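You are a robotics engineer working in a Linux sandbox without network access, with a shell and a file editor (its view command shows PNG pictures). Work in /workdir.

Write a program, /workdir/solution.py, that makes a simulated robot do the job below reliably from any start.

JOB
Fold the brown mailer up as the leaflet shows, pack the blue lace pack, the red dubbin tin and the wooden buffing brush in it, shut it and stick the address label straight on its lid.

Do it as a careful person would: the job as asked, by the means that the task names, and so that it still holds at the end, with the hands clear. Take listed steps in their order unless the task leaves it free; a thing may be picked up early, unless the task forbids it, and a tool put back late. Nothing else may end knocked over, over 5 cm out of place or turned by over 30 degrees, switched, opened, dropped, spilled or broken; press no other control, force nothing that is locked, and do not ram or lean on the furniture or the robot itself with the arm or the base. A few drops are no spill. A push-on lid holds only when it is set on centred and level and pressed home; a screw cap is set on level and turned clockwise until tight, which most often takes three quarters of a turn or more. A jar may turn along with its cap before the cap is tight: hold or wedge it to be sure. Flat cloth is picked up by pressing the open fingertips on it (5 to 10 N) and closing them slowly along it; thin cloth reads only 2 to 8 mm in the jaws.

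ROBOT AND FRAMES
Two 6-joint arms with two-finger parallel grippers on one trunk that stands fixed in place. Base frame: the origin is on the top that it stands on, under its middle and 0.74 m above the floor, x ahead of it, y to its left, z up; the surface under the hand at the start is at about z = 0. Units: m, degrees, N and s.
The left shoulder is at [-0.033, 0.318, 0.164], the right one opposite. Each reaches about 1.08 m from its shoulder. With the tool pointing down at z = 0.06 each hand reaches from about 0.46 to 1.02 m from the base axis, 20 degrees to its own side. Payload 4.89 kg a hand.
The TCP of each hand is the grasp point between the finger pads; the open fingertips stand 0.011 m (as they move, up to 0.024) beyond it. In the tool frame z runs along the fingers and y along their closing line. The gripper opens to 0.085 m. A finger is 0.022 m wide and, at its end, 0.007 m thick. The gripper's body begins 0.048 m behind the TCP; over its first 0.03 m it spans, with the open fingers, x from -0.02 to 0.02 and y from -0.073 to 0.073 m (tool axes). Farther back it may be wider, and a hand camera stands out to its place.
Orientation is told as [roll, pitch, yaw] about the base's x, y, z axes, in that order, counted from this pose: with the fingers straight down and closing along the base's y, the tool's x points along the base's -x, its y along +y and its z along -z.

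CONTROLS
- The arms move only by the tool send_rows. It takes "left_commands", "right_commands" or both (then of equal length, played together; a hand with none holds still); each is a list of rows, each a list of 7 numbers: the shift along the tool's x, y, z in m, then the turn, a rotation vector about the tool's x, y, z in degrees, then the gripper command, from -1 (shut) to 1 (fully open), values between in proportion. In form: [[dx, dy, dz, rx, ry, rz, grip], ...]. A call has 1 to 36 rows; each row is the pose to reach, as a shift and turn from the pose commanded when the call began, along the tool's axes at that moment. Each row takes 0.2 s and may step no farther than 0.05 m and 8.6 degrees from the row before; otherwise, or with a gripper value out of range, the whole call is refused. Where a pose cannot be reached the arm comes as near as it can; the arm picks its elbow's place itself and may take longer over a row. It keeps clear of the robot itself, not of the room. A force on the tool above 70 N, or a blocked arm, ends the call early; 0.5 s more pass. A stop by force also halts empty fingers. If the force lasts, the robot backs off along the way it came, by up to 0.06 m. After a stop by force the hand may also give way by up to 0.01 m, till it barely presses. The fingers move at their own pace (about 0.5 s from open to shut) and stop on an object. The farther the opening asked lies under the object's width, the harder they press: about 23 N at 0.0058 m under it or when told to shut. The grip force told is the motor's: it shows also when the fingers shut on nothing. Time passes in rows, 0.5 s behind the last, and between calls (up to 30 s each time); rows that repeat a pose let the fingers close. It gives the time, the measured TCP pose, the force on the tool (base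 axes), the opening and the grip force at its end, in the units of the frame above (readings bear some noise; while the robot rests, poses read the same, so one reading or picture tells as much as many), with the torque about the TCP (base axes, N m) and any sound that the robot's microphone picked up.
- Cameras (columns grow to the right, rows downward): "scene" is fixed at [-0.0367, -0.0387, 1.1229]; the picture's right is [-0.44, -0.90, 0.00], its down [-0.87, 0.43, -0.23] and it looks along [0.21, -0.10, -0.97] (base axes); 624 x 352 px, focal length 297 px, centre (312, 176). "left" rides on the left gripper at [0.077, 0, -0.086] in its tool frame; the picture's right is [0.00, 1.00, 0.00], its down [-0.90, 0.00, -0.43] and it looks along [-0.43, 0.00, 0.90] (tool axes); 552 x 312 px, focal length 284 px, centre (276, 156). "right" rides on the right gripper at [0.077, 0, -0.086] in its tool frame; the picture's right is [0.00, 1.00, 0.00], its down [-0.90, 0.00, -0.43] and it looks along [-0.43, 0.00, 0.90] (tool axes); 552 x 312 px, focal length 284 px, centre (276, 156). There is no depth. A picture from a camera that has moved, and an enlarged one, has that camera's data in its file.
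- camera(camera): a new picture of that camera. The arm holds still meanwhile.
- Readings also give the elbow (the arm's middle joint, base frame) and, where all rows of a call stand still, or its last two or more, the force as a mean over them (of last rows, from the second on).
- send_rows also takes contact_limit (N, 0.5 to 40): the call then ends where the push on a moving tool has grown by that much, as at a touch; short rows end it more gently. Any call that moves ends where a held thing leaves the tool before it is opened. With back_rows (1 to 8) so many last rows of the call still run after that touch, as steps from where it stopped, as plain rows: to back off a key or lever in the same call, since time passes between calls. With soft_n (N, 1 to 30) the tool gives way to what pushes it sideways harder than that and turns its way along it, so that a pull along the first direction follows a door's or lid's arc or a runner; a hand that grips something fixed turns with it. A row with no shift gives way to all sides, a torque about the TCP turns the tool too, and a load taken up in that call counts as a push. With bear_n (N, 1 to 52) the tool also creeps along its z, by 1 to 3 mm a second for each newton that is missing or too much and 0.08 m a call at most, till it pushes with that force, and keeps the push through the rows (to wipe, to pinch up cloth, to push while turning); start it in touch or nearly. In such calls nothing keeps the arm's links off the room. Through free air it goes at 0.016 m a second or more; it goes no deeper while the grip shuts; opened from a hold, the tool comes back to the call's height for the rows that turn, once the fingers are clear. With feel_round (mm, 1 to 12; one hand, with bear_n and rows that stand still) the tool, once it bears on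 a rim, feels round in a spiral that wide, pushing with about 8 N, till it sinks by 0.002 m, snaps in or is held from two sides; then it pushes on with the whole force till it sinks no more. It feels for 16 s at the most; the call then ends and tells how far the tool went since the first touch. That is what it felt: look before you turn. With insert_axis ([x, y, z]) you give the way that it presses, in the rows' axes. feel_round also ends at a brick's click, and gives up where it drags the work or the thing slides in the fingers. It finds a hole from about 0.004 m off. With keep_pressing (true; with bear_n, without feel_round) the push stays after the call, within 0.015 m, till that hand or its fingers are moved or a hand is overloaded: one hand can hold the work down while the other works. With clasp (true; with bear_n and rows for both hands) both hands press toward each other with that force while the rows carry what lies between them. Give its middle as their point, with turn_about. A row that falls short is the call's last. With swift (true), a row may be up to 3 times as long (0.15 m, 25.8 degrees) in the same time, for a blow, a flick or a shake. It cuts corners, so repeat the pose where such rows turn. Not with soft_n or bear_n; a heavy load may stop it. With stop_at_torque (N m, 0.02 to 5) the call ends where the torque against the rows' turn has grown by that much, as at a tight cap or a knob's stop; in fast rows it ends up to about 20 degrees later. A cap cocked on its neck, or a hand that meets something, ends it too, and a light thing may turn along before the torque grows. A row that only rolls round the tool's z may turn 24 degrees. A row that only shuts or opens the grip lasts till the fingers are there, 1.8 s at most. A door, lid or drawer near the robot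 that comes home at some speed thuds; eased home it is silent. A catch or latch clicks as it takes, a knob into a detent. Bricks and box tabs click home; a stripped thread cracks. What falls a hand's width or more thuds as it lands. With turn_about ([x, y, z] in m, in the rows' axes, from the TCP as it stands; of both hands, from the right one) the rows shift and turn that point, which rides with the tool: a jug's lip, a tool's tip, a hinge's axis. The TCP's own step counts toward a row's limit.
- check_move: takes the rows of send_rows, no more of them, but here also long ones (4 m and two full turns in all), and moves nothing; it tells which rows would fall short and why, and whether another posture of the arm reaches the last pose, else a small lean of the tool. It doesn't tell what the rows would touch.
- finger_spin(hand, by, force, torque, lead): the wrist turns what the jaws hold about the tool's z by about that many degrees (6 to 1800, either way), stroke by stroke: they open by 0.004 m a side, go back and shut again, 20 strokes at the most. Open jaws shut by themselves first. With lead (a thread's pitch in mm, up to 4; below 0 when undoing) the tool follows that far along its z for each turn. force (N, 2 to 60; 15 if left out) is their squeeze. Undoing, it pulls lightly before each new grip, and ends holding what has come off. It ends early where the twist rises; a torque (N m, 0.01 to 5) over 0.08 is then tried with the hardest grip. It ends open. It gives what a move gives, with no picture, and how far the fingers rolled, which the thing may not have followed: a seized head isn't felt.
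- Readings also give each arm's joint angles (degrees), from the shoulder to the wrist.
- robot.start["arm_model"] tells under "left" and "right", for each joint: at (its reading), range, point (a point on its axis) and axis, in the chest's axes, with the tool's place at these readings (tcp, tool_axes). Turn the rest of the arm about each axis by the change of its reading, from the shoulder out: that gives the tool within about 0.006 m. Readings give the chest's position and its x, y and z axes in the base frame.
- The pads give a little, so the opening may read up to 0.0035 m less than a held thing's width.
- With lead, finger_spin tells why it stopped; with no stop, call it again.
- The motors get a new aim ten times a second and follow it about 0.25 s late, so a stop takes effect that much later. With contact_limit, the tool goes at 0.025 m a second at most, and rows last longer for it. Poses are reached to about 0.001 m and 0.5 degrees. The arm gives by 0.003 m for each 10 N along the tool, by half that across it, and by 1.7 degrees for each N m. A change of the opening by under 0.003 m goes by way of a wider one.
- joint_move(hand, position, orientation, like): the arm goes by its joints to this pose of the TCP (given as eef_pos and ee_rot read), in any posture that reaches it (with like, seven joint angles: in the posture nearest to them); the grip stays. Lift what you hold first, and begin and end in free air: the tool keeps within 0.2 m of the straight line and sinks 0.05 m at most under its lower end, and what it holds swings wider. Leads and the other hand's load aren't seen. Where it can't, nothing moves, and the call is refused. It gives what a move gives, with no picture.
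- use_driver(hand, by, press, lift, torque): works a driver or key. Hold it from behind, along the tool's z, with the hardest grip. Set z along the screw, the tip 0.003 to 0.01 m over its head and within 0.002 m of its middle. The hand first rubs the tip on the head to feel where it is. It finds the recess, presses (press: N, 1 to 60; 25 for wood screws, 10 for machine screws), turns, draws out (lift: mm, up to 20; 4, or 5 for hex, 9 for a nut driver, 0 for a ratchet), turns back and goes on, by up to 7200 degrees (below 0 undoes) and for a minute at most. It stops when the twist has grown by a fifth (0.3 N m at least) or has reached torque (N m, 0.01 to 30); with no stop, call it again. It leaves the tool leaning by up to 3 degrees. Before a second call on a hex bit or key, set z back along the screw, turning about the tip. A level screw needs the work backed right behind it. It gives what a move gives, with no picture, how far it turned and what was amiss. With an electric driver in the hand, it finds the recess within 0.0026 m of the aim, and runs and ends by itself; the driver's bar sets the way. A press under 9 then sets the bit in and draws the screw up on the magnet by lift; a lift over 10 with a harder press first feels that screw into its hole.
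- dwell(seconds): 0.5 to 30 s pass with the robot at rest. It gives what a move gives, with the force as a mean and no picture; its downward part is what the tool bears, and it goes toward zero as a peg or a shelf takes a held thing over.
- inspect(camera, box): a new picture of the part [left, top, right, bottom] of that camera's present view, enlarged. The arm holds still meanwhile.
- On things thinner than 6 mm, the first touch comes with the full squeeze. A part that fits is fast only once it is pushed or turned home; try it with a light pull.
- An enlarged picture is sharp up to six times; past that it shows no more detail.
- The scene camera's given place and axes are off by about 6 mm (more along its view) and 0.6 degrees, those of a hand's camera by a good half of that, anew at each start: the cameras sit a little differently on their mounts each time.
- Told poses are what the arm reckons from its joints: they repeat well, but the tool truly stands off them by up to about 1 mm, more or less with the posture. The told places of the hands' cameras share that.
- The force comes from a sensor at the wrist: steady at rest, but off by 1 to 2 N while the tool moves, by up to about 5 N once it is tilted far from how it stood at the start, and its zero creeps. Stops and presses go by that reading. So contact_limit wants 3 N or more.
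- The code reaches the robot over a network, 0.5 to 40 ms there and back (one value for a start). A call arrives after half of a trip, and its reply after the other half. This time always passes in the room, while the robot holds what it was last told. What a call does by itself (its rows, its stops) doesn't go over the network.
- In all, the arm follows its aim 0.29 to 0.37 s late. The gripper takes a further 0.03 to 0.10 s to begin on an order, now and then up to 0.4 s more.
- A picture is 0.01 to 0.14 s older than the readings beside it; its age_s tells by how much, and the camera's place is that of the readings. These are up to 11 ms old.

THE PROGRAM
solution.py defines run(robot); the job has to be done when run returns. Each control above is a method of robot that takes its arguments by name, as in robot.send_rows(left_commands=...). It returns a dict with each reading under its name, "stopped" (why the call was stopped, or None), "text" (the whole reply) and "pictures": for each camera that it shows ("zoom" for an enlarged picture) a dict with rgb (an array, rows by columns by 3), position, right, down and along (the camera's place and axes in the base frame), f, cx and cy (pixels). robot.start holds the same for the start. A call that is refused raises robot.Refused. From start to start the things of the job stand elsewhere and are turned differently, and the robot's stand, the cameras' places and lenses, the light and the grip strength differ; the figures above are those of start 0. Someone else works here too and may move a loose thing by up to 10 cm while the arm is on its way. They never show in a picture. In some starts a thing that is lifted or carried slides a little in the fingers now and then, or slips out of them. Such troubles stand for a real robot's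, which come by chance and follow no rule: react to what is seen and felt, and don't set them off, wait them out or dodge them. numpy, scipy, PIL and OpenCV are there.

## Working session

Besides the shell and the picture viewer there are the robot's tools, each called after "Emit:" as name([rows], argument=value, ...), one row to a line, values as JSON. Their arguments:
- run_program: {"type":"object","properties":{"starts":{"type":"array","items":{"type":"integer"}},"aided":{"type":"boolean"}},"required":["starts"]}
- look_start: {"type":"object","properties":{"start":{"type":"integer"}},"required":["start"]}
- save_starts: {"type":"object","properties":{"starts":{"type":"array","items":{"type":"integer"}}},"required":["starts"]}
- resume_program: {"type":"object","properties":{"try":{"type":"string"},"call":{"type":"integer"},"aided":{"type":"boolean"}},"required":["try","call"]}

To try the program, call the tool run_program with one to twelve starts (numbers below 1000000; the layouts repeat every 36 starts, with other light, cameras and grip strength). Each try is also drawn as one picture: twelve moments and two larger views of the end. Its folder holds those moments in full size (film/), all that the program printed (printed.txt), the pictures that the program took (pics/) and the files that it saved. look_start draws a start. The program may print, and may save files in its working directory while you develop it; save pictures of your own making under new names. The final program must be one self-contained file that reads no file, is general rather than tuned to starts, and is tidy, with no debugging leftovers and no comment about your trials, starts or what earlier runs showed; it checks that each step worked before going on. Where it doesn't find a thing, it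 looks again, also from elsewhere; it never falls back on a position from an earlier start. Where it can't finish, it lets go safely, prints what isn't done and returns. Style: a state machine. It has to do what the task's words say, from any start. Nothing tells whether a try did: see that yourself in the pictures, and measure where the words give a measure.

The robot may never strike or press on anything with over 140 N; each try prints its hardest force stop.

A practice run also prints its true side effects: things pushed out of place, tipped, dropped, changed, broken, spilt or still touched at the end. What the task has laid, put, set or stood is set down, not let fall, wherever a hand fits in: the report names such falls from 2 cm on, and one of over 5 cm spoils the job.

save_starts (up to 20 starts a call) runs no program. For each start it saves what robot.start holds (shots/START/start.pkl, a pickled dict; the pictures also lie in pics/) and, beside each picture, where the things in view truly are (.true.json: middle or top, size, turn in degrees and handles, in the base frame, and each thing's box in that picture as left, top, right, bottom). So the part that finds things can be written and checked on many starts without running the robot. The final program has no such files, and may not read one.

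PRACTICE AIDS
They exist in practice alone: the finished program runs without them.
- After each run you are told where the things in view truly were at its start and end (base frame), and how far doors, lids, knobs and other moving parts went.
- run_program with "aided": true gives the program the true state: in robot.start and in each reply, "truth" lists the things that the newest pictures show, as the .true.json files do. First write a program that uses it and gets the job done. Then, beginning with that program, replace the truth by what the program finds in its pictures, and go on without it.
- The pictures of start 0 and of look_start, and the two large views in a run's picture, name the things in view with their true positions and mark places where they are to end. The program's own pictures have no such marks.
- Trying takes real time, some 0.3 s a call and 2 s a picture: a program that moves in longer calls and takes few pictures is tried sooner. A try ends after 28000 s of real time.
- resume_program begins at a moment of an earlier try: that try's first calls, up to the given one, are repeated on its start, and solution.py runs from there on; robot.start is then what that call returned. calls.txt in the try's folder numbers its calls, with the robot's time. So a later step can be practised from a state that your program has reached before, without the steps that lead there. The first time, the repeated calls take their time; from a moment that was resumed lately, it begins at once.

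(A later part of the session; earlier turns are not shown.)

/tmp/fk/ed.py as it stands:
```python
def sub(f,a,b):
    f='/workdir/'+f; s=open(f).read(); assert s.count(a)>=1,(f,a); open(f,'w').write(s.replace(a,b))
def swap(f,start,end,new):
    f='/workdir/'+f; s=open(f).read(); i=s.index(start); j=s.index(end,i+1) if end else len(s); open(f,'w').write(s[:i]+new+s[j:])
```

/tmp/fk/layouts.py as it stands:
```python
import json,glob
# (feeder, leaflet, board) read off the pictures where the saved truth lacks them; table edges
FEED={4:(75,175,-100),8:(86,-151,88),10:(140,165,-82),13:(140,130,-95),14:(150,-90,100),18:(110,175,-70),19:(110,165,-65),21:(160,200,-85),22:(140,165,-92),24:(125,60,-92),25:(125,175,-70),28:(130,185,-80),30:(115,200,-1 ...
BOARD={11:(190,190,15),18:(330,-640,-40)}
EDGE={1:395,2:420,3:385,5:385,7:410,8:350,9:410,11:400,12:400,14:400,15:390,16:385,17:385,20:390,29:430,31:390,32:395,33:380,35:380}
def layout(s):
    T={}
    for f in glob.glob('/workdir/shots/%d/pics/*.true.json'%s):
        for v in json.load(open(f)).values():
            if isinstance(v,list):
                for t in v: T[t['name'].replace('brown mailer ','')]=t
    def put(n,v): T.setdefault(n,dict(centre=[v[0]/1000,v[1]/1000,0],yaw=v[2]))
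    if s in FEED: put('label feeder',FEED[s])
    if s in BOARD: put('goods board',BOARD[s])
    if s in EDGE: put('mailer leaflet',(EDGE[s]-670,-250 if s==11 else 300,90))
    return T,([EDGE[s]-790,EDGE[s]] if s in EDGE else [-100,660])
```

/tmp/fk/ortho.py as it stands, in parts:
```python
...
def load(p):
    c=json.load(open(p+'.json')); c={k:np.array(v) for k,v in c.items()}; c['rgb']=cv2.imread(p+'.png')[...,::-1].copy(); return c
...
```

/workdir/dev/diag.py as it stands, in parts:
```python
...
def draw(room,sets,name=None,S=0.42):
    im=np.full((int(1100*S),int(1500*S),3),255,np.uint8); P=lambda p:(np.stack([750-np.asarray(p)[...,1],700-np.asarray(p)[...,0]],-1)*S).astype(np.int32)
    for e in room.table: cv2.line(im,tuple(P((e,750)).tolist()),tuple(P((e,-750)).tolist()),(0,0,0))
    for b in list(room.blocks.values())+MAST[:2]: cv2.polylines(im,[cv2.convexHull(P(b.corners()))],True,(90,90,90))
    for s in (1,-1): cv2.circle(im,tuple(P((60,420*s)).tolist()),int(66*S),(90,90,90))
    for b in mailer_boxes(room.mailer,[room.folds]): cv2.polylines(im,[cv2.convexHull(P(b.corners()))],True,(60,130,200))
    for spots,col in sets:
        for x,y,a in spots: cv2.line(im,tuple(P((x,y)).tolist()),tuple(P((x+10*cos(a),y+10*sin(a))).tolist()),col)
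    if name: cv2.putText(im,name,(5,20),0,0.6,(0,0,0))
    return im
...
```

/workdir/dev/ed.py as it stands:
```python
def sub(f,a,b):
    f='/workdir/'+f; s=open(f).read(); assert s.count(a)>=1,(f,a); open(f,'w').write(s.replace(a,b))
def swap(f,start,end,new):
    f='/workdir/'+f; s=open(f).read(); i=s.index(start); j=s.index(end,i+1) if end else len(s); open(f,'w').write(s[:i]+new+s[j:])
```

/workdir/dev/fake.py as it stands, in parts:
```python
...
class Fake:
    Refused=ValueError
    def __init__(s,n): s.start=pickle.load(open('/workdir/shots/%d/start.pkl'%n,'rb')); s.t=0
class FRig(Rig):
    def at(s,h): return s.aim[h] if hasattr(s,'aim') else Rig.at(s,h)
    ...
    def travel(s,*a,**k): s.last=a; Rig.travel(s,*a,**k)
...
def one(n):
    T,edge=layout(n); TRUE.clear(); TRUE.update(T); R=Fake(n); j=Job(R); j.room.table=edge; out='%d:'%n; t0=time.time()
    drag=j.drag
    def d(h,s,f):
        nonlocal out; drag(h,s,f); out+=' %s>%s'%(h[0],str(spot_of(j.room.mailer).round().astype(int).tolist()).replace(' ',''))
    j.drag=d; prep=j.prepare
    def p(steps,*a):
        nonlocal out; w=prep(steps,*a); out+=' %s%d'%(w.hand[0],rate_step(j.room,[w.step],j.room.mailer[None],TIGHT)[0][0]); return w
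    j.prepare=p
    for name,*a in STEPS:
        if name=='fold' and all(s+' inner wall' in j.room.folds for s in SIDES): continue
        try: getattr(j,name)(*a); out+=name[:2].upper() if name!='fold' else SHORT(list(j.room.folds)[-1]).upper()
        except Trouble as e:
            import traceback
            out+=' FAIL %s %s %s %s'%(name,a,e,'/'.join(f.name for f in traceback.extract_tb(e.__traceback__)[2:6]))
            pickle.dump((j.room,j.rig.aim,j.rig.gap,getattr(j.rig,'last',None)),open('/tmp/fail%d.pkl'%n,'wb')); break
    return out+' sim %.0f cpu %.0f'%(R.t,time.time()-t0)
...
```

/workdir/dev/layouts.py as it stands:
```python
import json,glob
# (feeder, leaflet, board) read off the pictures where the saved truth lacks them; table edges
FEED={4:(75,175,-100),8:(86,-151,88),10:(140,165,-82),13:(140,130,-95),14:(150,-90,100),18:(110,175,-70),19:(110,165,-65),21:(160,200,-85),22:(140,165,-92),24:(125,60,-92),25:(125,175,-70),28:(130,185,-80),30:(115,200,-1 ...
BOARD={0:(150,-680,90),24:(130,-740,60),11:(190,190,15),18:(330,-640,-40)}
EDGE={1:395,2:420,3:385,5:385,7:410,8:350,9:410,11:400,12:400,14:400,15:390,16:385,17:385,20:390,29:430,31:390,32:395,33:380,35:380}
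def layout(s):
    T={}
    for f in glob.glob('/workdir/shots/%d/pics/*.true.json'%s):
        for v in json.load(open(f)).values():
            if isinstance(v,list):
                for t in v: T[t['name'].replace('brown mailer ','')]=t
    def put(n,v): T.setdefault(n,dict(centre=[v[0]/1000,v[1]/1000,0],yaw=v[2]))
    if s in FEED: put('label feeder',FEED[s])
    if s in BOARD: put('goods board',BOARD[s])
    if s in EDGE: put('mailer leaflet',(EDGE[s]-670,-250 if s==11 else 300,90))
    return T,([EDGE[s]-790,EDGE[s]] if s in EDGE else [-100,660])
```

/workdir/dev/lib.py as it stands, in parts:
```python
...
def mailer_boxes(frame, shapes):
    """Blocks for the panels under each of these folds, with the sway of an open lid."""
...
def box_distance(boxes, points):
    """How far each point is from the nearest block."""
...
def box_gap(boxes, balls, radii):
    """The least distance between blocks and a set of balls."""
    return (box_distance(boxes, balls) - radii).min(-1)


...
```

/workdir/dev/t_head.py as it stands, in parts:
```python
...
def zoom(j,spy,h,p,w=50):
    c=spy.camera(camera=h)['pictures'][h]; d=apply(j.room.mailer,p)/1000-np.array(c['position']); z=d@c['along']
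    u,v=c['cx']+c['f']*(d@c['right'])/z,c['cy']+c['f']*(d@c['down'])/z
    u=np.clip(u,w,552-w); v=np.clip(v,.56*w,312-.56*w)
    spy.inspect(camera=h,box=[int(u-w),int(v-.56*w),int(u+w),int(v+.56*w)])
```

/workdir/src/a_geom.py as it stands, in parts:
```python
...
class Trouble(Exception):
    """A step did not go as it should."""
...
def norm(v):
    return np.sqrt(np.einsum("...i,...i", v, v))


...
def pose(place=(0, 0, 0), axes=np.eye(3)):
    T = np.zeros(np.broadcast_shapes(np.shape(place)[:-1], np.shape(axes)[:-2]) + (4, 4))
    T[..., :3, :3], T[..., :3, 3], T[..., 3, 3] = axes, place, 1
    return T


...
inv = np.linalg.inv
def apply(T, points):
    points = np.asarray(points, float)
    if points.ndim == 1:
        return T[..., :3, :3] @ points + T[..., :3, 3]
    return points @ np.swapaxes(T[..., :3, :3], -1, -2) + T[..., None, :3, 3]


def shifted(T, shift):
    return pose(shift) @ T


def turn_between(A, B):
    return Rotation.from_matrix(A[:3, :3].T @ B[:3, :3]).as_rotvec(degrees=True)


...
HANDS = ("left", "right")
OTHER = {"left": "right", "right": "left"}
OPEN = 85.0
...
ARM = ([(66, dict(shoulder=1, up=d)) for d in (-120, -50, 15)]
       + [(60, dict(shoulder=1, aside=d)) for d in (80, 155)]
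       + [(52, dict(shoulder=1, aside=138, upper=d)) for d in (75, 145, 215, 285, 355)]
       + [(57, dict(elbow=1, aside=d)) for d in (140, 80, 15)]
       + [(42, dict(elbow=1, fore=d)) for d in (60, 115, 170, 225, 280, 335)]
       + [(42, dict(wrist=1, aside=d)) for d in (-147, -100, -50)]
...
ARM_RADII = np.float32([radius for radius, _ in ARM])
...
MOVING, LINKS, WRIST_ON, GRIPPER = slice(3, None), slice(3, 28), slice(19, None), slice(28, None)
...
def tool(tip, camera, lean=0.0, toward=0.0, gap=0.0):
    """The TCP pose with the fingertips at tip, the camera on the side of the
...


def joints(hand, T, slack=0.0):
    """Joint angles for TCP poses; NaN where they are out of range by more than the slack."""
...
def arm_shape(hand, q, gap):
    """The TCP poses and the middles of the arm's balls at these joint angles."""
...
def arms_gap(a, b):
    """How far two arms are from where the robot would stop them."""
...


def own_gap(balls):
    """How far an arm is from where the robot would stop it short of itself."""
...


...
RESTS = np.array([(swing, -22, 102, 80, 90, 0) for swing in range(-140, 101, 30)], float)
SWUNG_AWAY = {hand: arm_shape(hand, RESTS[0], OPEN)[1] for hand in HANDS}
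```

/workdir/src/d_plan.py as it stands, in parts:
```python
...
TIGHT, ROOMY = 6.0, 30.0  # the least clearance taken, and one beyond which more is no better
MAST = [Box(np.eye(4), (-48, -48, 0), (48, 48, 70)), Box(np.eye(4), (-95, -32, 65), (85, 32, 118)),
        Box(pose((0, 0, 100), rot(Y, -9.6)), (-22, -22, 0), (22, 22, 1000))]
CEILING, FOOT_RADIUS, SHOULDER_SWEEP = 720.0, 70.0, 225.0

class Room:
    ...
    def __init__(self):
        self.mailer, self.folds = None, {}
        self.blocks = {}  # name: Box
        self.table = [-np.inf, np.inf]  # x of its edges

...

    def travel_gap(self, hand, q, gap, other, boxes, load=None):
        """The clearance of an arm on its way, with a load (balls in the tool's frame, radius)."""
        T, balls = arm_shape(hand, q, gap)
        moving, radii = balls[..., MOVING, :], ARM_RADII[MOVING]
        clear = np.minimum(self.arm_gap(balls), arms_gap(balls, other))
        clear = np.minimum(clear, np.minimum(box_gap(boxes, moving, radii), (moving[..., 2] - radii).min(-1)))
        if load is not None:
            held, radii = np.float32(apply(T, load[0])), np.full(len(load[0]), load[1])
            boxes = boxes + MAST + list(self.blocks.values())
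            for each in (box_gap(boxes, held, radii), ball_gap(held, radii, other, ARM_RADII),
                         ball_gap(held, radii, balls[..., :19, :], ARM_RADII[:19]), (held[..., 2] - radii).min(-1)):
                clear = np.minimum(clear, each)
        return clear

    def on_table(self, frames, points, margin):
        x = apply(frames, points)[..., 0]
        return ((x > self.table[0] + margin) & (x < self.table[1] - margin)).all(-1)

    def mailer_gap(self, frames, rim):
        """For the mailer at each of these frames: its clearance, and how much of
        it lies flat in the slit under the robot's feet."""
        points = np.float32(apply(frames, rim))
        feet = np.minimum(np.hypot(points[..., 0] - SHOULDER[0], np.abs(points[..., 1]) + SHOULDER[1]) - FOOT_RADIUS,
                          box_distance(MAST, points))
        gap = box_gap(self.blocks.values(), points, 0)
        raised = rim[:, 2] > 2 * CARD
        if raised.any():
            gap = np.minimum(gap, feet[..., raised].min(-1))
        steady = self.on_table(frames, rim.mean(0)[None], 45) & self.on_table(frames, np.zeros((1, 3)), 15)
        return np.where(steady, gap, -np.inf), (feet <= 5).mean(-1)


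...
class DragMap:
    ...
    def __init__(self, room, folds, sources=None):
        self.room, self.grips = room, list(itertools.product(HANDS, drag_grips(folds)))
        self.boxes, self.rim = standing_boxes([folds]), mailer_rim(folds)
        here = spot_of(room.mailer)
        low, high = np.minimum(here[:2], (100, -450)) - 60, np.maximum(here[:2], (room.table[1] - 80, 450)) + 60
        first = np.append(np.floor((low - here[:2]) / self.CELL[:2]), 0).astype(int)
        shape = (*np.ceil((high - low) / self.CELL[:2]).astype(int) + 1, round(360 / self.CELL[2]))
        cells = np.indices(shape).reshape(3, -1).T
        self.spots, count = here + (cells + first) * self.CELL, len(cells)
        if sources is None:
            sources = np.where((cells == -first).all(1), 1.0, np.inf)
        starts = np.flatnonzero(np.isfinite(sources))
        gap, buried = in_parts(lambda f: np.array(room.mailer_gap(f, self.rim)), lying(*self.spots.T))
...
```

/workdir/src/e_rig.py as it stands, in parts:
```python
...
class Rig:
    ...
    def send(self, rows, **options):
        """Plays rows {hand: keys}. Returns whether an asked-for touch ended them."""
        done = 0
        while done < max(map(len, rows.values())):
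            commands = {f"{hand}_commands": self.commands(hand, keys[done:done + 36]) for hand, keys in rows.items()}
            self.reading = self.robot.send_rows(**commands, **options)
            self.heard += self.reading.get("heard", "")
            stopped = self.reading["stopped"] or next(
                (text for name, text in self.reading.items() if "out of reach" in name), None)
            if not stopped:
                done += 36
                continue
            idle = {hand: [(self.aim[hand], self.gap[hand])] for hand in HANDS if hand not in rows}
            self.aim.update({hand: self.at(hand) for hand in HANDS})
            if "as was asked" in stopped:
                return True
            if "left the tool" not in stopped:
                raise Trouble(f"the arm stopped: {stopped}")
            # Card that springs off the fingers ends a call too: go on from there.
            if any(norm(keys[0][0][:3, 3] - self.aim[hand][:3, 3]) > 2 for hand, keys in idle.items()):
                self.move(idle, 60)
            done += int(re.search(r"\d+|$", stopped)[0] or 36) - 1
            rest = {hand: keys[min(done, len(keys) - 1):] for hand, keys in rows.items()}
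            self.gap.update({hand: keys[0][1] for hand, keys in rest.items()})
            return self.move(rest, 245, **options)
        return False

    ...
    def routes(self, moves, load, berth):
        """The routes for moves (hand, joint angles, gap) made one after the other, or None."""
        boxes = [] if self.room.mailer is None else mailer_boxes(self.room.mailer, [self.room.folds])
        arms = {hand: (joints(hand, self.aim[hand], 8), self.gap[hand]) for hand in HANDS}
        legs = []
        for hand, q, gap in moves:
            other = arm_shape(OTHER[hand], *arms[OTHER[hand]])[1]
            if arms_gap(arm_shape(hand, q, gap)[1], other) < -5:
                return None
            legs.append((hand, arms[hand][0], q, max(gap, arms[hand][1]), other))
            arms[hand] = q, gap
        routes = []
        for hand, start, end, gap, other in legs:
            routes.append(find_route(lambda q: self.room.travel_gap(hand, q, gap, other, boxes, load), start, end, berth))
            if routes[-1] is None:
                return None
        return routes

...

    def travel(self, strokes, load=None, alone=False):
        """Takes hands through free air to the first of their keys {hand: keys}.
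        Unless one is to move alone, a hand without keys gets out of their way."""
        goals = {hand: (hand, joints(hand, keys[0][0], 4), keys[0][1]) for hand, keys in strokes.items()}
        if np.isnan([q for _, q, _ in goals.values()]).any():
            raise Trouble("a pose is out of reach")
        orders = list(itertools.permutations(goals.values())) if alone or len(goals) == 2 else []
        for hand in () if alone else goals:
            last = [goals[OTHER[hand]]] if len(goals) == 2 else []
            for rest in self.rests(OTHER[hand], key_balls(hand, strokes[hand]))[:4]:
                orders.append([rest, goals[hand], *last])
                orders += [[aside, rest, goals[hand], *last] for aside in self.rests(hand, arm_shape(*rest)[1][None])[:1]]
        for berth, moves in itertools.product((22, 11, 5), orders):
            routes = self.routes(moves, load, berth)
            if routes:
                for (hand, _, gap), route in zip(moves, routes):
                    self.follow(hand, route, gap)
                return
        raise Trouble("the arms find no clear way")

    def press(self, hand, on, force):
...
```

View /workdir/pics/m.png

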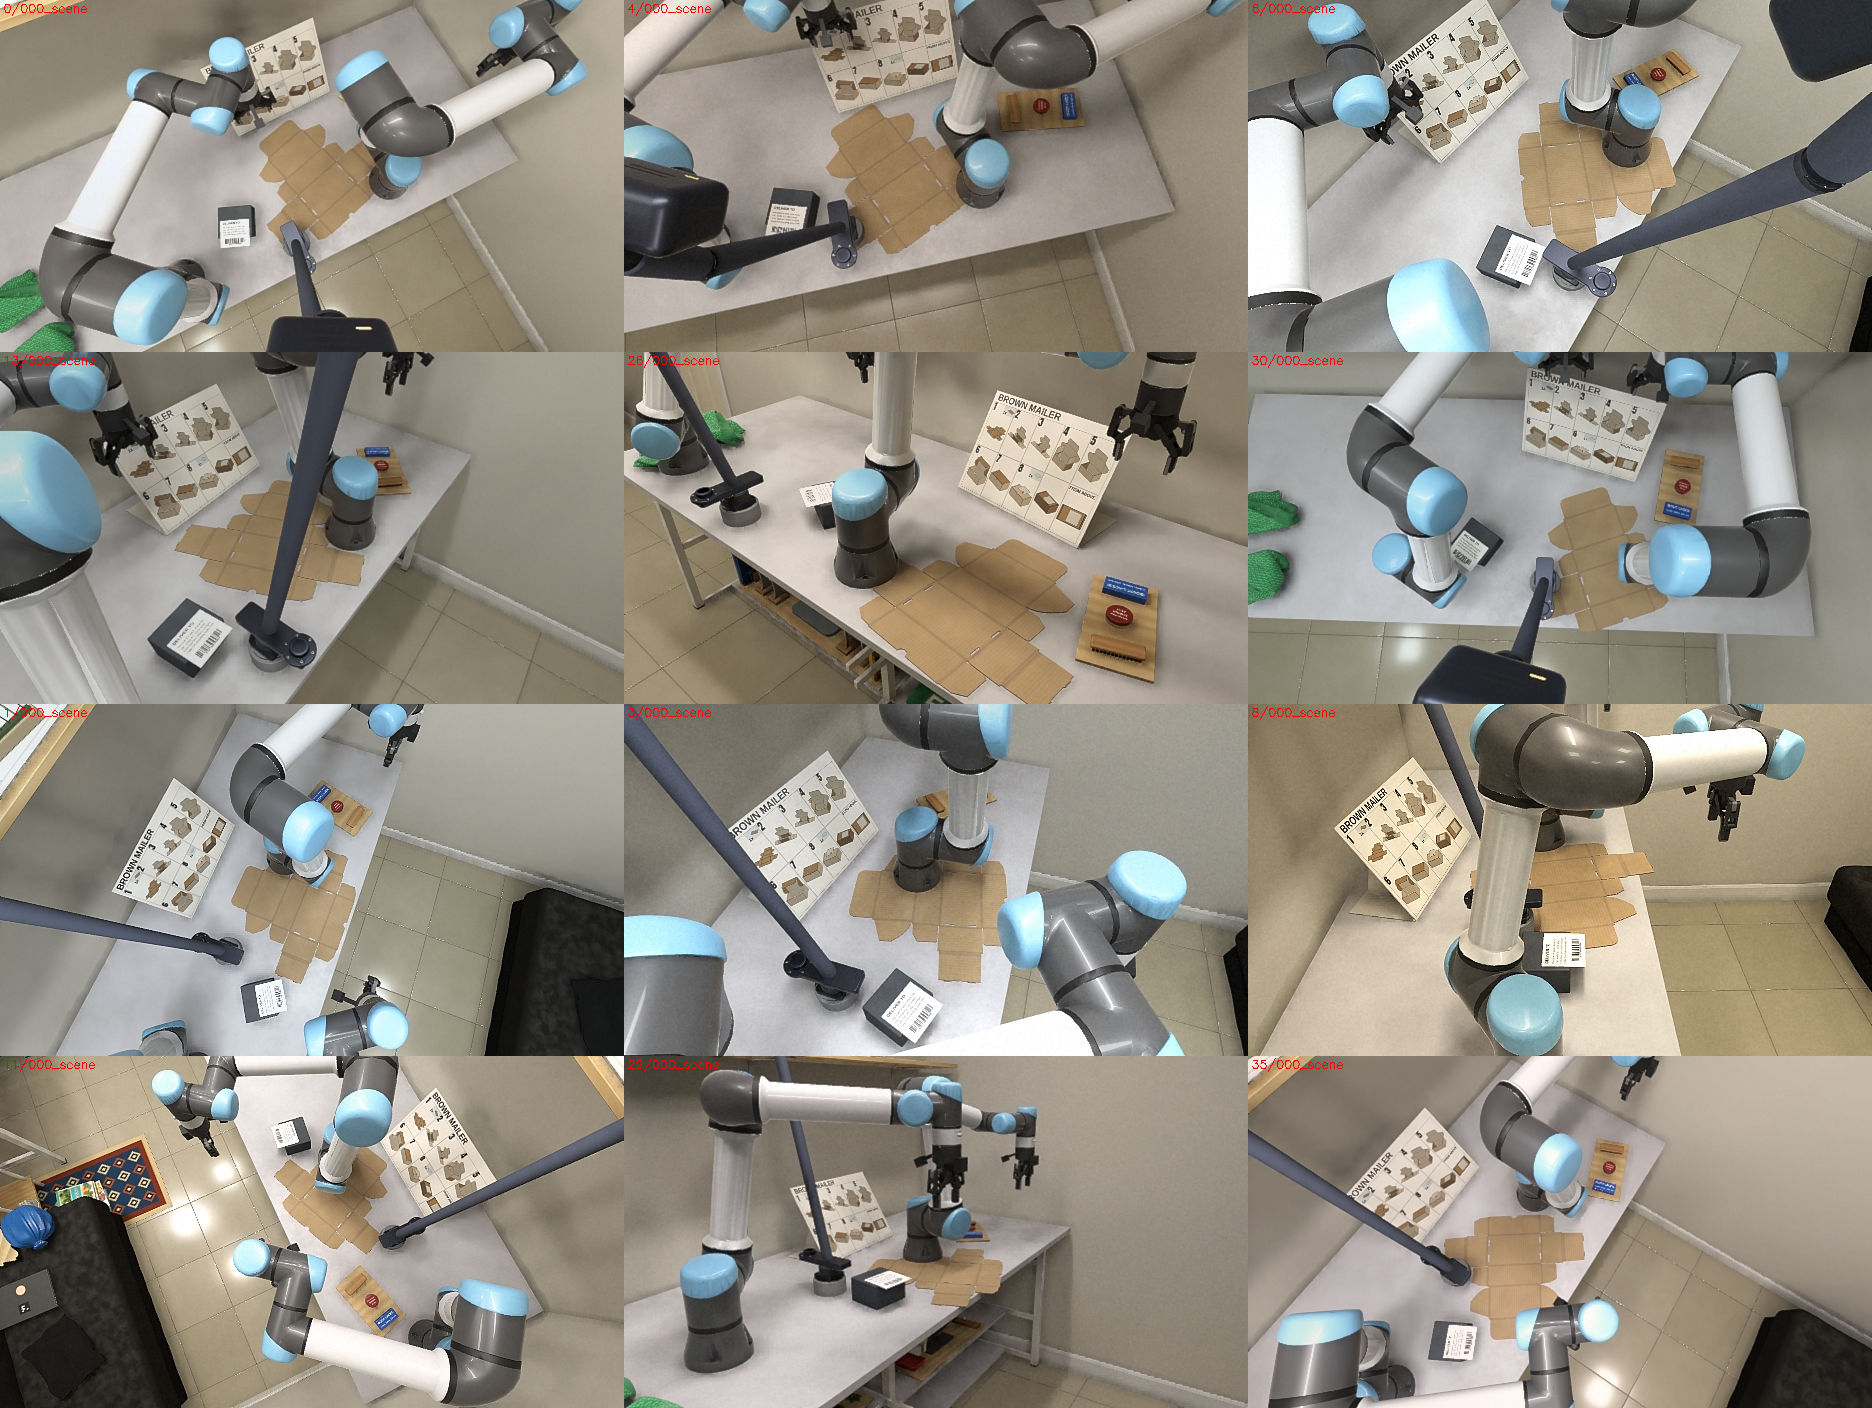

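```bash
cd /workdir; python - <<'E'
import pickle,numpy as np,cv2
ims=[]
S=0.19
for n in (0,4,6,13,26,30,1,3,8,11,29,35):
    s=pickle.load(open('shots/%d/start.pkl'%n,'rb')); 
    xs=800-np.arange(int(1400*S))/S; ys=1250-np.arange(int(2500*S))/S
    P=np.stack(np.broadcast_arrays(xs[:,None],ys[None],0),-1)/1000
    out=np.zeros(P.shape,np.uint8)
    for k in ('left','right','scene'):
        c=s['pictures'][k]; d=P-c['position']; z=d@c['along']; u=c['cx']+c['f']*(d@c['right'])/z; v=c['cy']+c['f']*(d@c['down'])/z
        im=cv2.remap(np.array(c['rgb'],np.uint8),np.float32(u),np.float32(v),1); m=(im.max(2)>0)&(z>0); out[m]=im[m]
    for y in (-1200,-1000,-800,0,800,1000,1200): out[::3,int((1250-y)*S)]=(255,0,0)
    for x in (-400,0,400,700): out[int((800-x)*S),::3]=(255,0,0)
    cv2.putText(out,str(n),(4,16),0,.6,(255,255,0)); ims.append(out[...,::-1])
cv2.imwrite('pics/m.png',np.vstack([np.hstack(ims[i:i+4]) for i in (0,4,8)]))
print({k:(v if k!='pictures' else {a:list(b) for a,b in v.items()}) for k,v in s.items() if k not in('text','arm_model')})
E
```

```text
{'stopped': None, 'clock': 0.0, 'left_eef_pos': [0.2038, 0.7961, 0.3234], 'left_ee_rot': [0.0, 0.0, 0.0], 'left_contact_force': [0.0, 0.0, 0.0], 'left_wrist_torque': [0.0, 0.0, 0.0], 'left_finger_gap': 0.0853, 'left_grip_force': 0.1, 'left_joint angles': [-88.5, -15.3, 0.0, 106.5, 91.2, 90.0, -88.5], 'left_elbow': [0.064, 0.308, 0.5741], 'right_eef_pos': [0.4667, 0.0852, 0.2662], 'right_ee_rot': [0.0, 0.0, 0.0], 'right_contact_force': [0.0, 0.0, 0.0], 'right_wrist_torque': [0.0, 0.0, 0.0], 'right_finger_gap': 0.0853, 'right_grip_force': 0.1, 'right_joint angles': [39.2, 20.1, 0.0, 77.9, 98.0, 90.0, 39.2], 'right_elbow': [0.1691, -0.322, 0.5629], 'chest position': [-0.0001, 0.0001, 0.164], 'chest axes': [[1.0, 0.0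, 0.0], [0.0, 1.0, 0.0], [0.0, 0.0, 1.0]], 'pictures': {'scene': ['position', 'right', 'down', 'along', 'f', 'cx', 'cy', 'age_s', 'rgb'], 'right': ['position', 'right', 'down', 'along', 'f', 'cx', 'cy', 'age_s', 'rgb'], 'left': ['position', 'right', 'down', 'along', 'f', 'cx', 'cy', 'age_s', 'rgb']}}
```

View /workdir/pics/m.png

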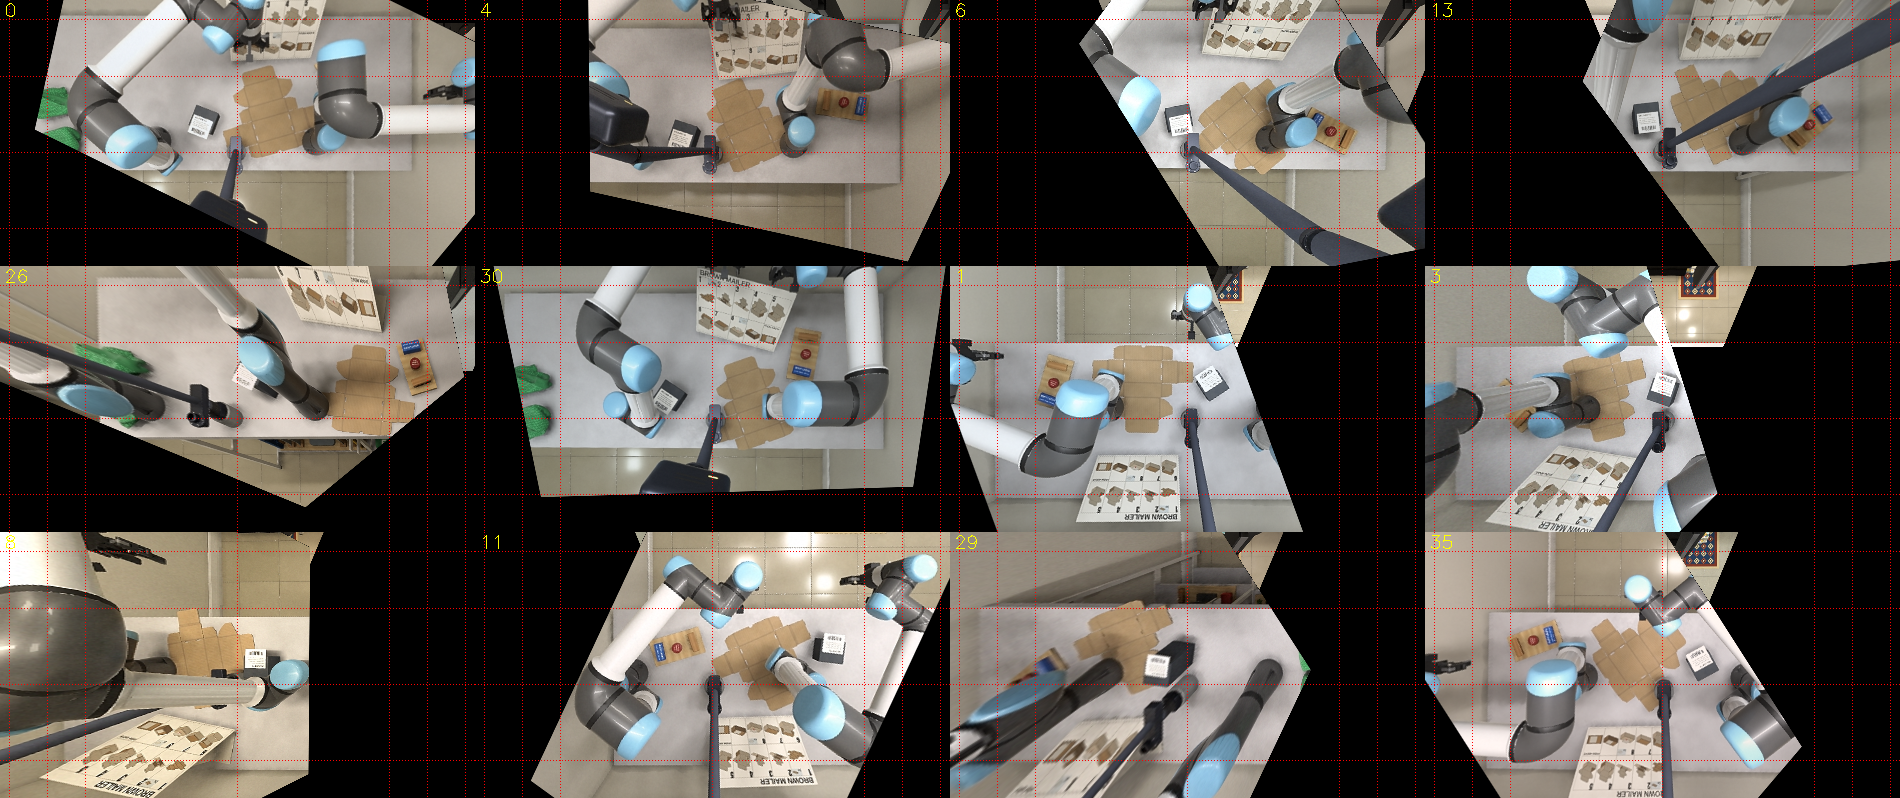

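```bash
cd /workdir; df -h . | tail -1; du -sh runs; for d in runs/05[5-9]*; do echo $d $(ls $d/pics | wc -l); done; ls runs/058_start1 runs/058_start1/pics | head -40; cat runs/058_start1/pics/$(ls runs/058_start1/pics | grep json | grep -v true | tail -1); cat /tmp/fake_all.txt | cut -c1-60,200-
```

```text
/dev/vda        252G  1.8G   80G   3% /
302M	runs
runs/055_start1 10
runs/056_start1 6
runs/056_start37 6
runs/057_start1 14
runs/058_start1 18
runs/059_start1 12
runs/058_start1:
calls.txt
film
film.png
pics
printed.txt
solution.py

runs/058_start1/pics:
000_left.json
000_left.png
000_right.json
000_right.png
000_scene.json
000_scene.png
009_left.json
009_left.png
014_left.json
014_left.png
018_left.json
018_left.png
023_left.json
023_left.png
026_right.json
026_right.png
027_left.json
027_left.png
{"position": [0.299, 0.2285, 0.177], "right": [0.9708, -0.2127, -0.1107], "down": [0.0074, -0.4347, 0.9005], "along": [-0.2397, -0.8751, -0.4205], "f": 284.2, "cx": 276.0, "cy": 156.0, "age_s": 0.032}0: r>[153,-173,-122] r203FW r>[193,-73,-134] r124BW r>[253,- sim 259 cpu 46
1: r>[286,186,-19] r36FW r>[286,126,-55] l24BW l90BW r>[326,
2: r>[322,143,-21] r36FW r>[282,83,-57] l24BW l50BW r203RIW 
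3: r>[334,250,20] r85FW r>[314,190,-16] l226BW l>[274,210,-6
4: l>[224,-196,78] r106FW r>[284,-176,90] r276BW r>[304,-96, r0SH l309LA l0SM sim 546 cpu 70
5: r>[335,249,-1] r143FW l555BW l>[275,209,-61] l286BW l>[31M sim 503 cpu 26
6: r>[289,-260,71] r70FW r>[349,-240,71] r143BW r>[389,-160,l [] there is no room for the hands p/prepare/plan_step sim 440 cpu 75
7: r>[310,221,-7] r36FW r>[290,141,-55] l24BW l90BW r215RIW 
8: r>[302,160,177] l36FW r52BW r>[302,140,177] r64BW l>[282,
9: r>[298,149,-62] l36FW r>[278,149,-62] r24BW l50BW r217RIW
10: r>[250,-185,82] r55FW r>[330,-145,94] r210BW r53BW r>[51re is no room for the hands p/prepare/plan_step sim 353 cpu 63
11: r>[283,-163,-150] l36FW r>[283,-123,-126] r24BW r90BW r>
12: r>[333,290,14] r51FW r>[333,210,-10] l226BW l>[293,250,-
```

```bash
cd /workdir; cat > src/f_eyes.py <<'E'


# --------------------------------------------------------------------------
# Looking
# --------------------------------------------------------------------------

def camera_pose(picture):
    return pose(1000 * np.array(picture["position"]), np.transpose([picture[k] for k in ("right", "down", "along")]))


def hidden(eye, points, balls, radii):
    """Which points a set of balls hides from the eye."""
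    rays, balls = points - eye, balls - eye
    reach = norm(rays)[:, None]
    along = np.clip(rays @ balls.T / reach, 0, reach)
    return (norm(balls) ** 2 - 2 * along * (rays @ balls.T / reach) + along ** 2 < radii ** 2).any(1)


MAST_BALLS = np.vstack([apply(MAST[2].frame, np.linspace(-500, 500, 41)[:, None] * Z),
                        [(0, 0, 25), (-55, 0, 90), (0, 0, 90), (55, 0, 90)]])
MAST_RADII = np.array([24] * 41 + [54, 44, 38, 38])
BESIDE_LENS = np.array([place.get("x", 0) <= 0 for _, place in ARM])


class Looker:
    """Takes pictures, and takes a hand's camera to where it sees a place."""

    def __init__(self, rig, room):
        self.rig, self.room = rig, room
        self.mounts = {hand: inv(rig.at(hand)) @ camera_pose(rig.reading["pictures"][hand]) for hand in HANDS}

    def obstacles(self, camera, arms):
        """The robot's balls and their radii, as they stand in a camera's way."""
        kept = {hand: BESIDE_LENS | (hand != camera) for hand in HANDS}
        return (np.vstack([MAST_BALLS] + [arms[hand][kept[hand]] for hand in HANDS]),
                np.concatenate([MAST_RADII] + [ARM_RADII[kept[hand]] for hand in HANDS]))

    def go_and_see(self, points, distance, hands=HANDS, unlike=()):
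        """Takes a camera to a clear view of the points that is unlike those from these
        camera poses. Returns its hand, or None where no hand gets there."""
        rig, middle, options = self.rig, points.mean(0), []
        for hand in hands:
            poses, costs = [], []
            for camera, lean, share in itertools.product(range(0, 360, 20), (-25, -12, 0, 15), (1, 0.8, 1.25)):
                T = tool((0, 0, 0), camera, lean, camera)
                poses.append(shifted(T, middle - apply(T @ self.mounts[hand], share * distance * Z)))
                costs.append(2 * abs(lean + 15) + 300 * abs(share - 1))
            q = joints(hand, np.array(poses))
            other = rig.balls(OTHER[hand])
            for T, angles, cost in zip(poses, q, costs):
                if np.isfinite(angles).all():
                    balls, eye = arm_shape(hand, angles, OPEN)[1], T @ self.mounts[hand]
                    covered = hidden(eye[:3, 3], points, *self.obstacles(hand, {hand: balls, OTHER[hand]: other}))
                    cost += 600 * covered.mean() + 150 * (arms_gap(balls, other) < TIGHT)
                    cost += np.abs(angles - joints(hand, rig.aim[hand], 8)).max() / 2
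                    cost += sum(5 * max(80 - norm(turn_between(eye, before)), 0) for before in unlike)
                    options.append((cost, hand, T, angles))
        tries = 0
        for _, hand, T, angles in sorted(options, key=lambda option: option[0]):
            if tries < 3 and self.room.travel_gap(hand, angles, OPEN, FAR_OFF, self.room.card()) > 20:
                tries += 1
                if rig.try_travel({hand: [(T, OPEN)]}):
                    return hand
        return None
E
python - <<'E'
import sys; sys.path.insert(0,'dev')
from ed import *
sub('src/a_geom.py','SWUNG_AWAY = {','FAR_OFF = np.full((len(ARM), 3), 3000, np.float32)\nSWUNG_AWAY = {')
swap('src/d_plan.py','        self.table = [','    def travel_gap','''        self.table = np.zeros((2, 2))  # its lowest and highest x and y
        self.walls = np.zeros((2, 2))  # the same for the space that the arms may use
        self.headroom = 0.0  # the hands keep above this while the table is not known

    def card(self):
        return [] if self.mailer is None else mailer_boxes(self.mailer, [self.folds])

    def wall_distance(self, points):
        x, y = points[..., 0], points[..., 1]
        (x0, y0), (x1, y1) = np.float32(self.walls)
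        return np.minimum(np.minimum(x - x0, x1 - x), np.minimum(y - y0, y1 - y))

    def arm_gap(self, balls, ignore=()):
        """An arm's distance from itself, the walls, the table and all that stands on it but the mailer."""
        boxes = MAST + [box for name, box in self.blocks.items() if name not in ignore]
        gaps = np.minimum(box_distance(boxes, balls), self.wall_distance(balls))
        heights = balls[..., LINKS, 2]
        gaps[..., LINKS] = np.minimum(gaps[..., LINKS], np.minimum(heights, CEILING - heights))
        if self.headroom:
            gaps[..., WRIST_ON] = np.minimum(gaps[..., WRIST_ON], balls[..., WRIST_ON, 2] - self.headroom)
        return np.nan_to_num(np.minimum(own_gap(balls), (gaps - ARM_RADII)[..., MOVING].min(-1)), nan=-np.inf)

''')
swap('src/d_plan.py','        x = apply(frames, points)[..., 0]','    def mailer_gap','''        places = apply(frames, points)[..., :2]
        return ((places > self.table[0] + margin) & (places < self.table[1] - margin)).all((-1, -2))

''')
sub('src/d_plan.py','gap = box_gap(self.blocks.values(), points, 0)','gap = np.minimum(box_distance(self.blocks.values(), points), self.wall_distance(points)).min(-1)')
sub('src/d_plan.py','room.table[1] - 80','room.table[1, 0] - 80')
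sub('src/d_plan.py','720.0, 70.0','820.0, 70.0')
sub('src/e_rig.py','boxes = [] if self.room.mailer is None else mailer_boxes(self.room.mailer, [self.room.folds])','boxes = self.room.card()')
sub('src/e_rig.py','''    def travel(self, strokes, load=None, alone=False):''','''    def travel(self, strokes, **options):
        if not self.try_travel(strokes, **options):
            raise Trouble("the arms find no clear way")

    def try_travel(self, strokes, load=None, alone=False):''')
sub('src/e_rig.py','''            raise Trouble("a pose is out of reach")''','''            return False''')
sub('src/e_rig.py','''                return
        raise Trouble("the arms find no clear way")''','''                return True
        return False''')
sub('dev/layouts.py','''    return T,([EDGE[s]-790,EDGE[s]] if s in EDGE else [-100,660])''','''    table=np.array([[EDGE[s]-810,-1400 if s==11 else -900],[EDGE[s],510 if s==11 else 950]] if s in EDGE else [[-100,-1300 if s==26 else -920],[670,900]],float)
    walls=table+[[-25,-25],[25,25]]; walls[int(s in EDGE),0]*=10
    return T,(table,walls)''')
sub('dev/layouts.py','import json,glob','import json,glob,numpy as np')
sub('dev/fake.py','j.room.table=edge','j.room.table,j.room.walls=edge')
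sub('dev/diag.py','room.table=edge','room.table,room.walls=edge')
sub('dev/diag.py','for e in room.table:','for e in room.table[:,0]:')
E
sleep 200; cat /tmp/fake_all.txt | grep FAIL; wc -l /tmp/fake_all.txt
```

```text
0: r>[153,-173,-122] r203FW r>[193,-73,-134] r124BW r>[253,-53,-134] r50BW r>[293,-13,-122] l192LIW r>[393,-273,-86] r192RIW FAIL pack ['lace pack'] there is no room for the hands p/prepare/plan_step sim 259 cpu 46
6: r>[289,-260,71] r70FW r>[349,-240,71] r143BW r>[389,-160,83] r50BW l>[449,20,-133] l192LIW r>[389,-360,-97] r258RIW r109PA r44PA r44PA r355WI r>[349,-260,-97] l0WI r>[349,-260,-109] r0SH FAIL label [] there is no room for the hands p/prepare/plan_step sim 440 cpu 75
10: r>[250,-185,82] r55FW r>[330,-145,94] r210BW r53BW r>[510,295,-38] r>[510,335,-74] l192LIW r>[430,195,34] l592RBE r>[390,335,-86] r191RIW r0PA r>[410,315,-74] r0PA FAIL pack ['buffing brush'] there is no room for the hands p/prepare/plan_step sim 353 cpu 63
19: l>[218,-179,84] r152FW r>[278,-179,84] r324BW r>[298,-79,84] r62BW l>[378,61,36] r>[538,301,-72] l192LIW r>[378,141,24] l592RBE r>[398,241,-96] r191RIW FAIL pack ['lace pack'] there is no room for the hands p/prepare/plan_step sim 319 cpu 65
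22 /tmp/fake_all.txt
```

Emit:
save_starts(starts=[36,38,39,40,41,42,43,44,45,46,47,48,49,50,51,52,53,54,55,56])

```text
shots/36: start.pkl, pics/000_scene.true.json, pics/000_right.true.json, pics/000_left.true.json
shots/38: start.pkl, pics/000_scene.true.json, pics/000_right.true.json, pics/000_left.true.json
shots/39: start.pkl, pics/000_scene.true.json, pics/000_right.true.json, pics/000_left.true.json
shots/40: start.pkl, pics/000_scene.true.json, pics/000_right.true.json, pics/000_left.true.json
shots/41: start.pkl, pics/000_scene.true.json, pics/000_right.true.json, pics/000_left.true.json
shots/42: start.pkl, pics/000_scene.true.json, pics/000_right.true.json, pics/000_left.true.json
shots/43: start.pkl, pics/000_scene.true.json, pics/000_right.true.json, pics/000_left.true.json
shots/44: start.pkl, pics/000_scene.true.json, pics/000_right.true.json, pics/000_left.true.json
shots/45: start.pkl, pics/000_scene.true.json, pics/000_right.true.json, pics/000_left.true.json
shots/46: start.pkl, pics/000_scene.true.json, pics/000_right.true.json, pics/000_left.true.json
shots/47: start.pkl, pics/000_scene.true.json, pics/000_right.true.json, pics/000_left.true.json
shots/48: start.pkl, pics/000_scene.true.json, pics/000_right.true.json, pics/000_left.true.json
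shots/49: start.pkl, pics/000_scene.true.json, pics/000_right.true.json, pics/000_left.true.json
shots/50: start.pkl, pics/000_scene.true.json, pics/000_right.true.json, pics/000_left.true.json
shots/51: start.pkl, pics/000_scene.true.json, pics/000_right.true.json, pics/000_left.true.json
shots/52: start.pkl, pics/000_scene.true.json, pics/000_right.true.json, pics/000_left.true.json
shots/53: start.pkl, pics/000_scene.true.json, pics/000_right.true.json, pics/000_left.true.json
shots/54: start.pkl, pics/000_scene.true.json, pics/000_right.true.json, pics/000_left.true.json
shots/55: start.pkl, pics/000_scene.true.json, pics/000_right.true.json, pics/000_left.true.json
shots/56: start.pkl, pics/000_scene.true.json, pics/000_right.true.json, pics/000_left.true.json
```

Emit:
save_starts(starts=[57,58,59,60,61,62,63,64,65,66,67,68,69,70,71,72,73,74,75,76])

```text
shots/57: start.pkl, pics/000_scene.true.json, pics/000_right.true.json, pics/000_left.true.json
shots/58: start.pkl, pics/000_scene.true.json, pics/000_right.true.json, pics/000_left.true.json
shots/59: start.pkl, pics/000_scene.true.json, pics/000_right.true.json, pics/000_left.true.json
shots/60: start.pkl, pics/000_scene.true.json, pics/000_right.true.json, pics/000_left.true.json
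shots/61: start.pkl, pics/000_scene.true.json, pics/000_right.true.json, pics/000_left.true.json
shots/62: start.pkl, pics/000_scene.true.json, pics/000_right.true.json, pics/000_left.true.json
shots/63: start.pkl, pics/000_scene.true.json, pics/000_right.true.json, pics/000_left.true.json
shots/64: start.pkl, pics/000_scene.true.json, pics/000_right.true.json, pics/000_left.true.json
shots/65: start.pkl, pics/000_scene.true.json, pics/000_right.true.json, pics/000_left.true.json
shots/66: start.pkl, pics/000_scene.true.json, pics/000_right.true.json, pics/000_left.true.json
shots/67: start.pkl, pics/000_scene.true.json, pics/000_right.true.json, pics/000_left.true.json
shots/68: start.pkl, pics/000_scene.true.json, pics/000_right.true.json, pics/000_left.true.json
shots/69: start.pkl, pics/000_scene.true.json, pics/000_right.true.json, pics/000_left.true.json
shots/70: start.pkl, pics/000_scene.true.json, pics/000_right.true.json, pics/000_left.true.json
shots/71: start.pkl, pics/000_scene.true.json, pics/000_right.true.json, pics/000_left.true.json
shots/72: start.pkl, pics/000_scene.true.json, pics/000_right.true.json, pics/000_left.true.json
shots/73: start.pkl, pics/000_scene.true.json, pics/000_right.true.json, pics/000_left.true.json
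shots/74: start.pkl, pics/000_scene.true.json, pics/000_right.true.json, pics/000_left.true.json
shots/75: start.pkl, pics/000_scene.true.json, pics/000_right.true.json, pics/000_left.true.json
shots/76: start.pkl, pics/000_scene.true.json, pics/000_right.true.json, pics/000_left.true.json
```

```bash
cd /workdir; python - <<'E'
import json,glob,pickle,numpy as np
def load(s):
    T={}
    for f in glob.glob('/workdir/shots/%d/pics/*.true.json'%s):
        for v in json.load(open(f)).values():
            if isinstance(v,list):
                for t in v: T[t['name']]=t
    return T
for n in (0,36,72,1,73,2,38,74,3,39,75,4,40,76,11,47,26,62,30,66):
    T=load(n); s=pickle.load(open('shots/%d/start.pkl'%n,'rb'))
    print(n,' '.join('%s(%d,%d,%d)'%(k.split()[-1][:1],T[k]['centre'][0]*1000,T[k]['centre'][1]*1000,T[k]['yaw']) if k in T else '?' for k in ('brown mailer','label feeder','goods board','mailer leaflet')),np.round(s['pictures']['scene']['position'],2),np.round(s['left_eef_pos'],2))
E
grep FAIL /tmp/fake_all.txt | tail -n +5; wc -l /tmp/fake_all.txt
```

```text
0 m(133,-193,-74) f(158,163,-111) ? l(588,-175,-88) [-0.04 -0.04  1.12] [ 0.38 -0.06  0.31]
36 m(133,-193,-74) f(158,163,-111) b(379,-535,-61) l(588,-175,-88) [-0.04 -0.02  1.12] [ 0.39 -0.02  0.35]
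72 m(133,-193,-74) ? b(379,-535,-61) l(588,-175,-88) [ 0.01 -0.24  1.17] [ 0.56 -0.01  0.33]
1 m(246,246,89) f(184,-106,124) b(188,709,-106) ? [0.3  0.09 1.11] [0.32 0.79 0.31]
73 m(246,246,89) f(184,-106,124) b(188,709,-106) ? [0.36 0.12 1.11] [0.13 0.78 0.32]
2 m(262,283,99) f(154,-109,98) b(102,713,-74) ? [ 1.03 -0.92  1.07] [0.3  0.78 0.3 ]
38 m(262,283,99) ? b(102,713,-74) ? [0.47 0.08 1.1 ] [0.31 0.78 0.25]
74 m(262,283,99) f(154,-109,98) ? ? [ 0.53 -0.08  1.41] [0.53 0.6  0.28]
3 m(214,370,104) f(165,-5,71) b(80,807,134) ? [ 0.33 -0.3   0.88] [0.16 0.8  0.25]
39 m(214,370,104) f(165,-5,71) b(80,807,134) ? [ 1.15 -1.13  1.51] [0.15 0.79 0.34]
75 m(214,370,104) f(165,-5,71) b(80,807,134) ? [0.39 0.01 1.47] [0.15 0.79 0.32]
4 m(84,-196,-66) ? b(268,-676,-8) l(516,-223,-83) [-0.24 -0.22  1.16] [ 0.47 -0.09  0.28]
40 m(84,-196,-66) f(88,142,-108) b(268,-676,-8) l(516,-223,-83) [-0.4   0.35  0.81] [ 0.38 -0.06  0.3 ]
76 m(84,-196,-66) ? b(268,-676,-8) l(516,-223,-83) [-0.09 -0.19  1.2 ] [ 0.47 -0.07  0.24]
11 m(183,-243,114) f(185,-576,83) ? ? [ 0.37 -0.    1.12] [ 0.47 -0.09  0.29]
47 m(183,-243,114) f(185,-576,83) ? ? [ 0.49 -0.02  1.12] [ 0.47 -0.04  0.28]
26 m(53,-673,-96) f(171,-191,-117) b(261,-954,107) l(567,-580,-98) [-0.53 -1.11  0.72] [ 0.47 -0.07  0.27]
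62 m(53,-673,-96) f(171,-191,-117) b(261,-954,107) ? [-0.65 -1.14  0.38] [ 0.39 -0.02  0.34]
30 m(14,-224,-70) ? b(346,-460,-100) l(509,-123,-105) [-0.05 -0.07  1.14] [ 0.56 -0.05  0.31]
66 m(14,-224,-70) ? b(346,-460,-100) l(509,-123,-105) [-0.41 -0.09  1.43] [ 0.47 -0.07  0.27]
24: r>[283,-221,84] r59FW r>[343,-201,84] r195BW r>[363,-61,84] r50BW l>[423,19,-132] l192LIW r>[383,-361,-96] r222RIW r119PA r0PA r105PA r>[363,-281,-96] r0WI r>[323,-241,-96] l0WI r>[323,-221,-108] r0SH FAIL label [] there is no room for the hands p/prepare/plan_step sim 459 cpu 82
26: FAIL fold [] there is no room to fold the mailer  sim 0 cpu 10
30: FAIL fold [] there is no room to fold the mailer  sim 0 cpu 8
32: r>[283,98,-49] r112FW l24BW l90BW r192RIW r>[303,98,-121] l192LIW FAIL pack ['lace pack'] there is no room for the hands p/prepare/plan_step sim 217 cpu 34
36 /tmp/fake_all.txt
```

```bash
cd /workdir; python - <<'E'
import sys; sys.path.insert(0,'dev')
from ed import *
sub('dev/layouts.py',"for f in glob.glob('/workdir/shots/%d/pics/*.true.json'%s):","for f in sum((glob.glob('/workdir/shots/%d/pics/*.true.json'%k) for k in range(s,200,36)),[]):")
sub('dev/layouts.py',"    def put(n,v): T.setdefault(n,dict(","    def put(n,v): T.setdefault(n,dict(guess=1,")
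E
cd dev; python - <<'E'
from layouts import layout
for n in range(36):
    T,e=layout(n); m=[k.split()[-1] for k in ('label feeder','goods board','mailer leaflet','blue lace pack','red dubbin tin','wooden buffing brush') if k not in T or 'guess' in T[k]]
    print(n,*m,end=' | ')
    if e[0][1,0]<500 and 'leaflet' not in m: print(T['mailer leaflet']['centre'],T['mailer leaflet']['yaw'],e[0][1,0])
E
```

```text
0 | 1 leaflet | 2 leaflet | 3 leaflet | 4 | 5 leaflet | 6 | 7 leaflet | 8 feeder leaflet | 9 leaflet | 10 feeder | 11 board leaflet | 12 leaflet | 13 feeder | 14 leaflet | 15 leaflet | 16 leaflet | 17 leaflet | 18 feeder brush | 19 feeder | 20 leaflet | 21 feeder | 22 feeder | 23 | 24 feeder | 25 feeder | 26 | 27 | 28 pack | 29 leaflet | 30 feeder | 31 leaflet | 32 feeder leaflet | 33 leaflet | 34 feeder | 35 feeder leaflet | 
```

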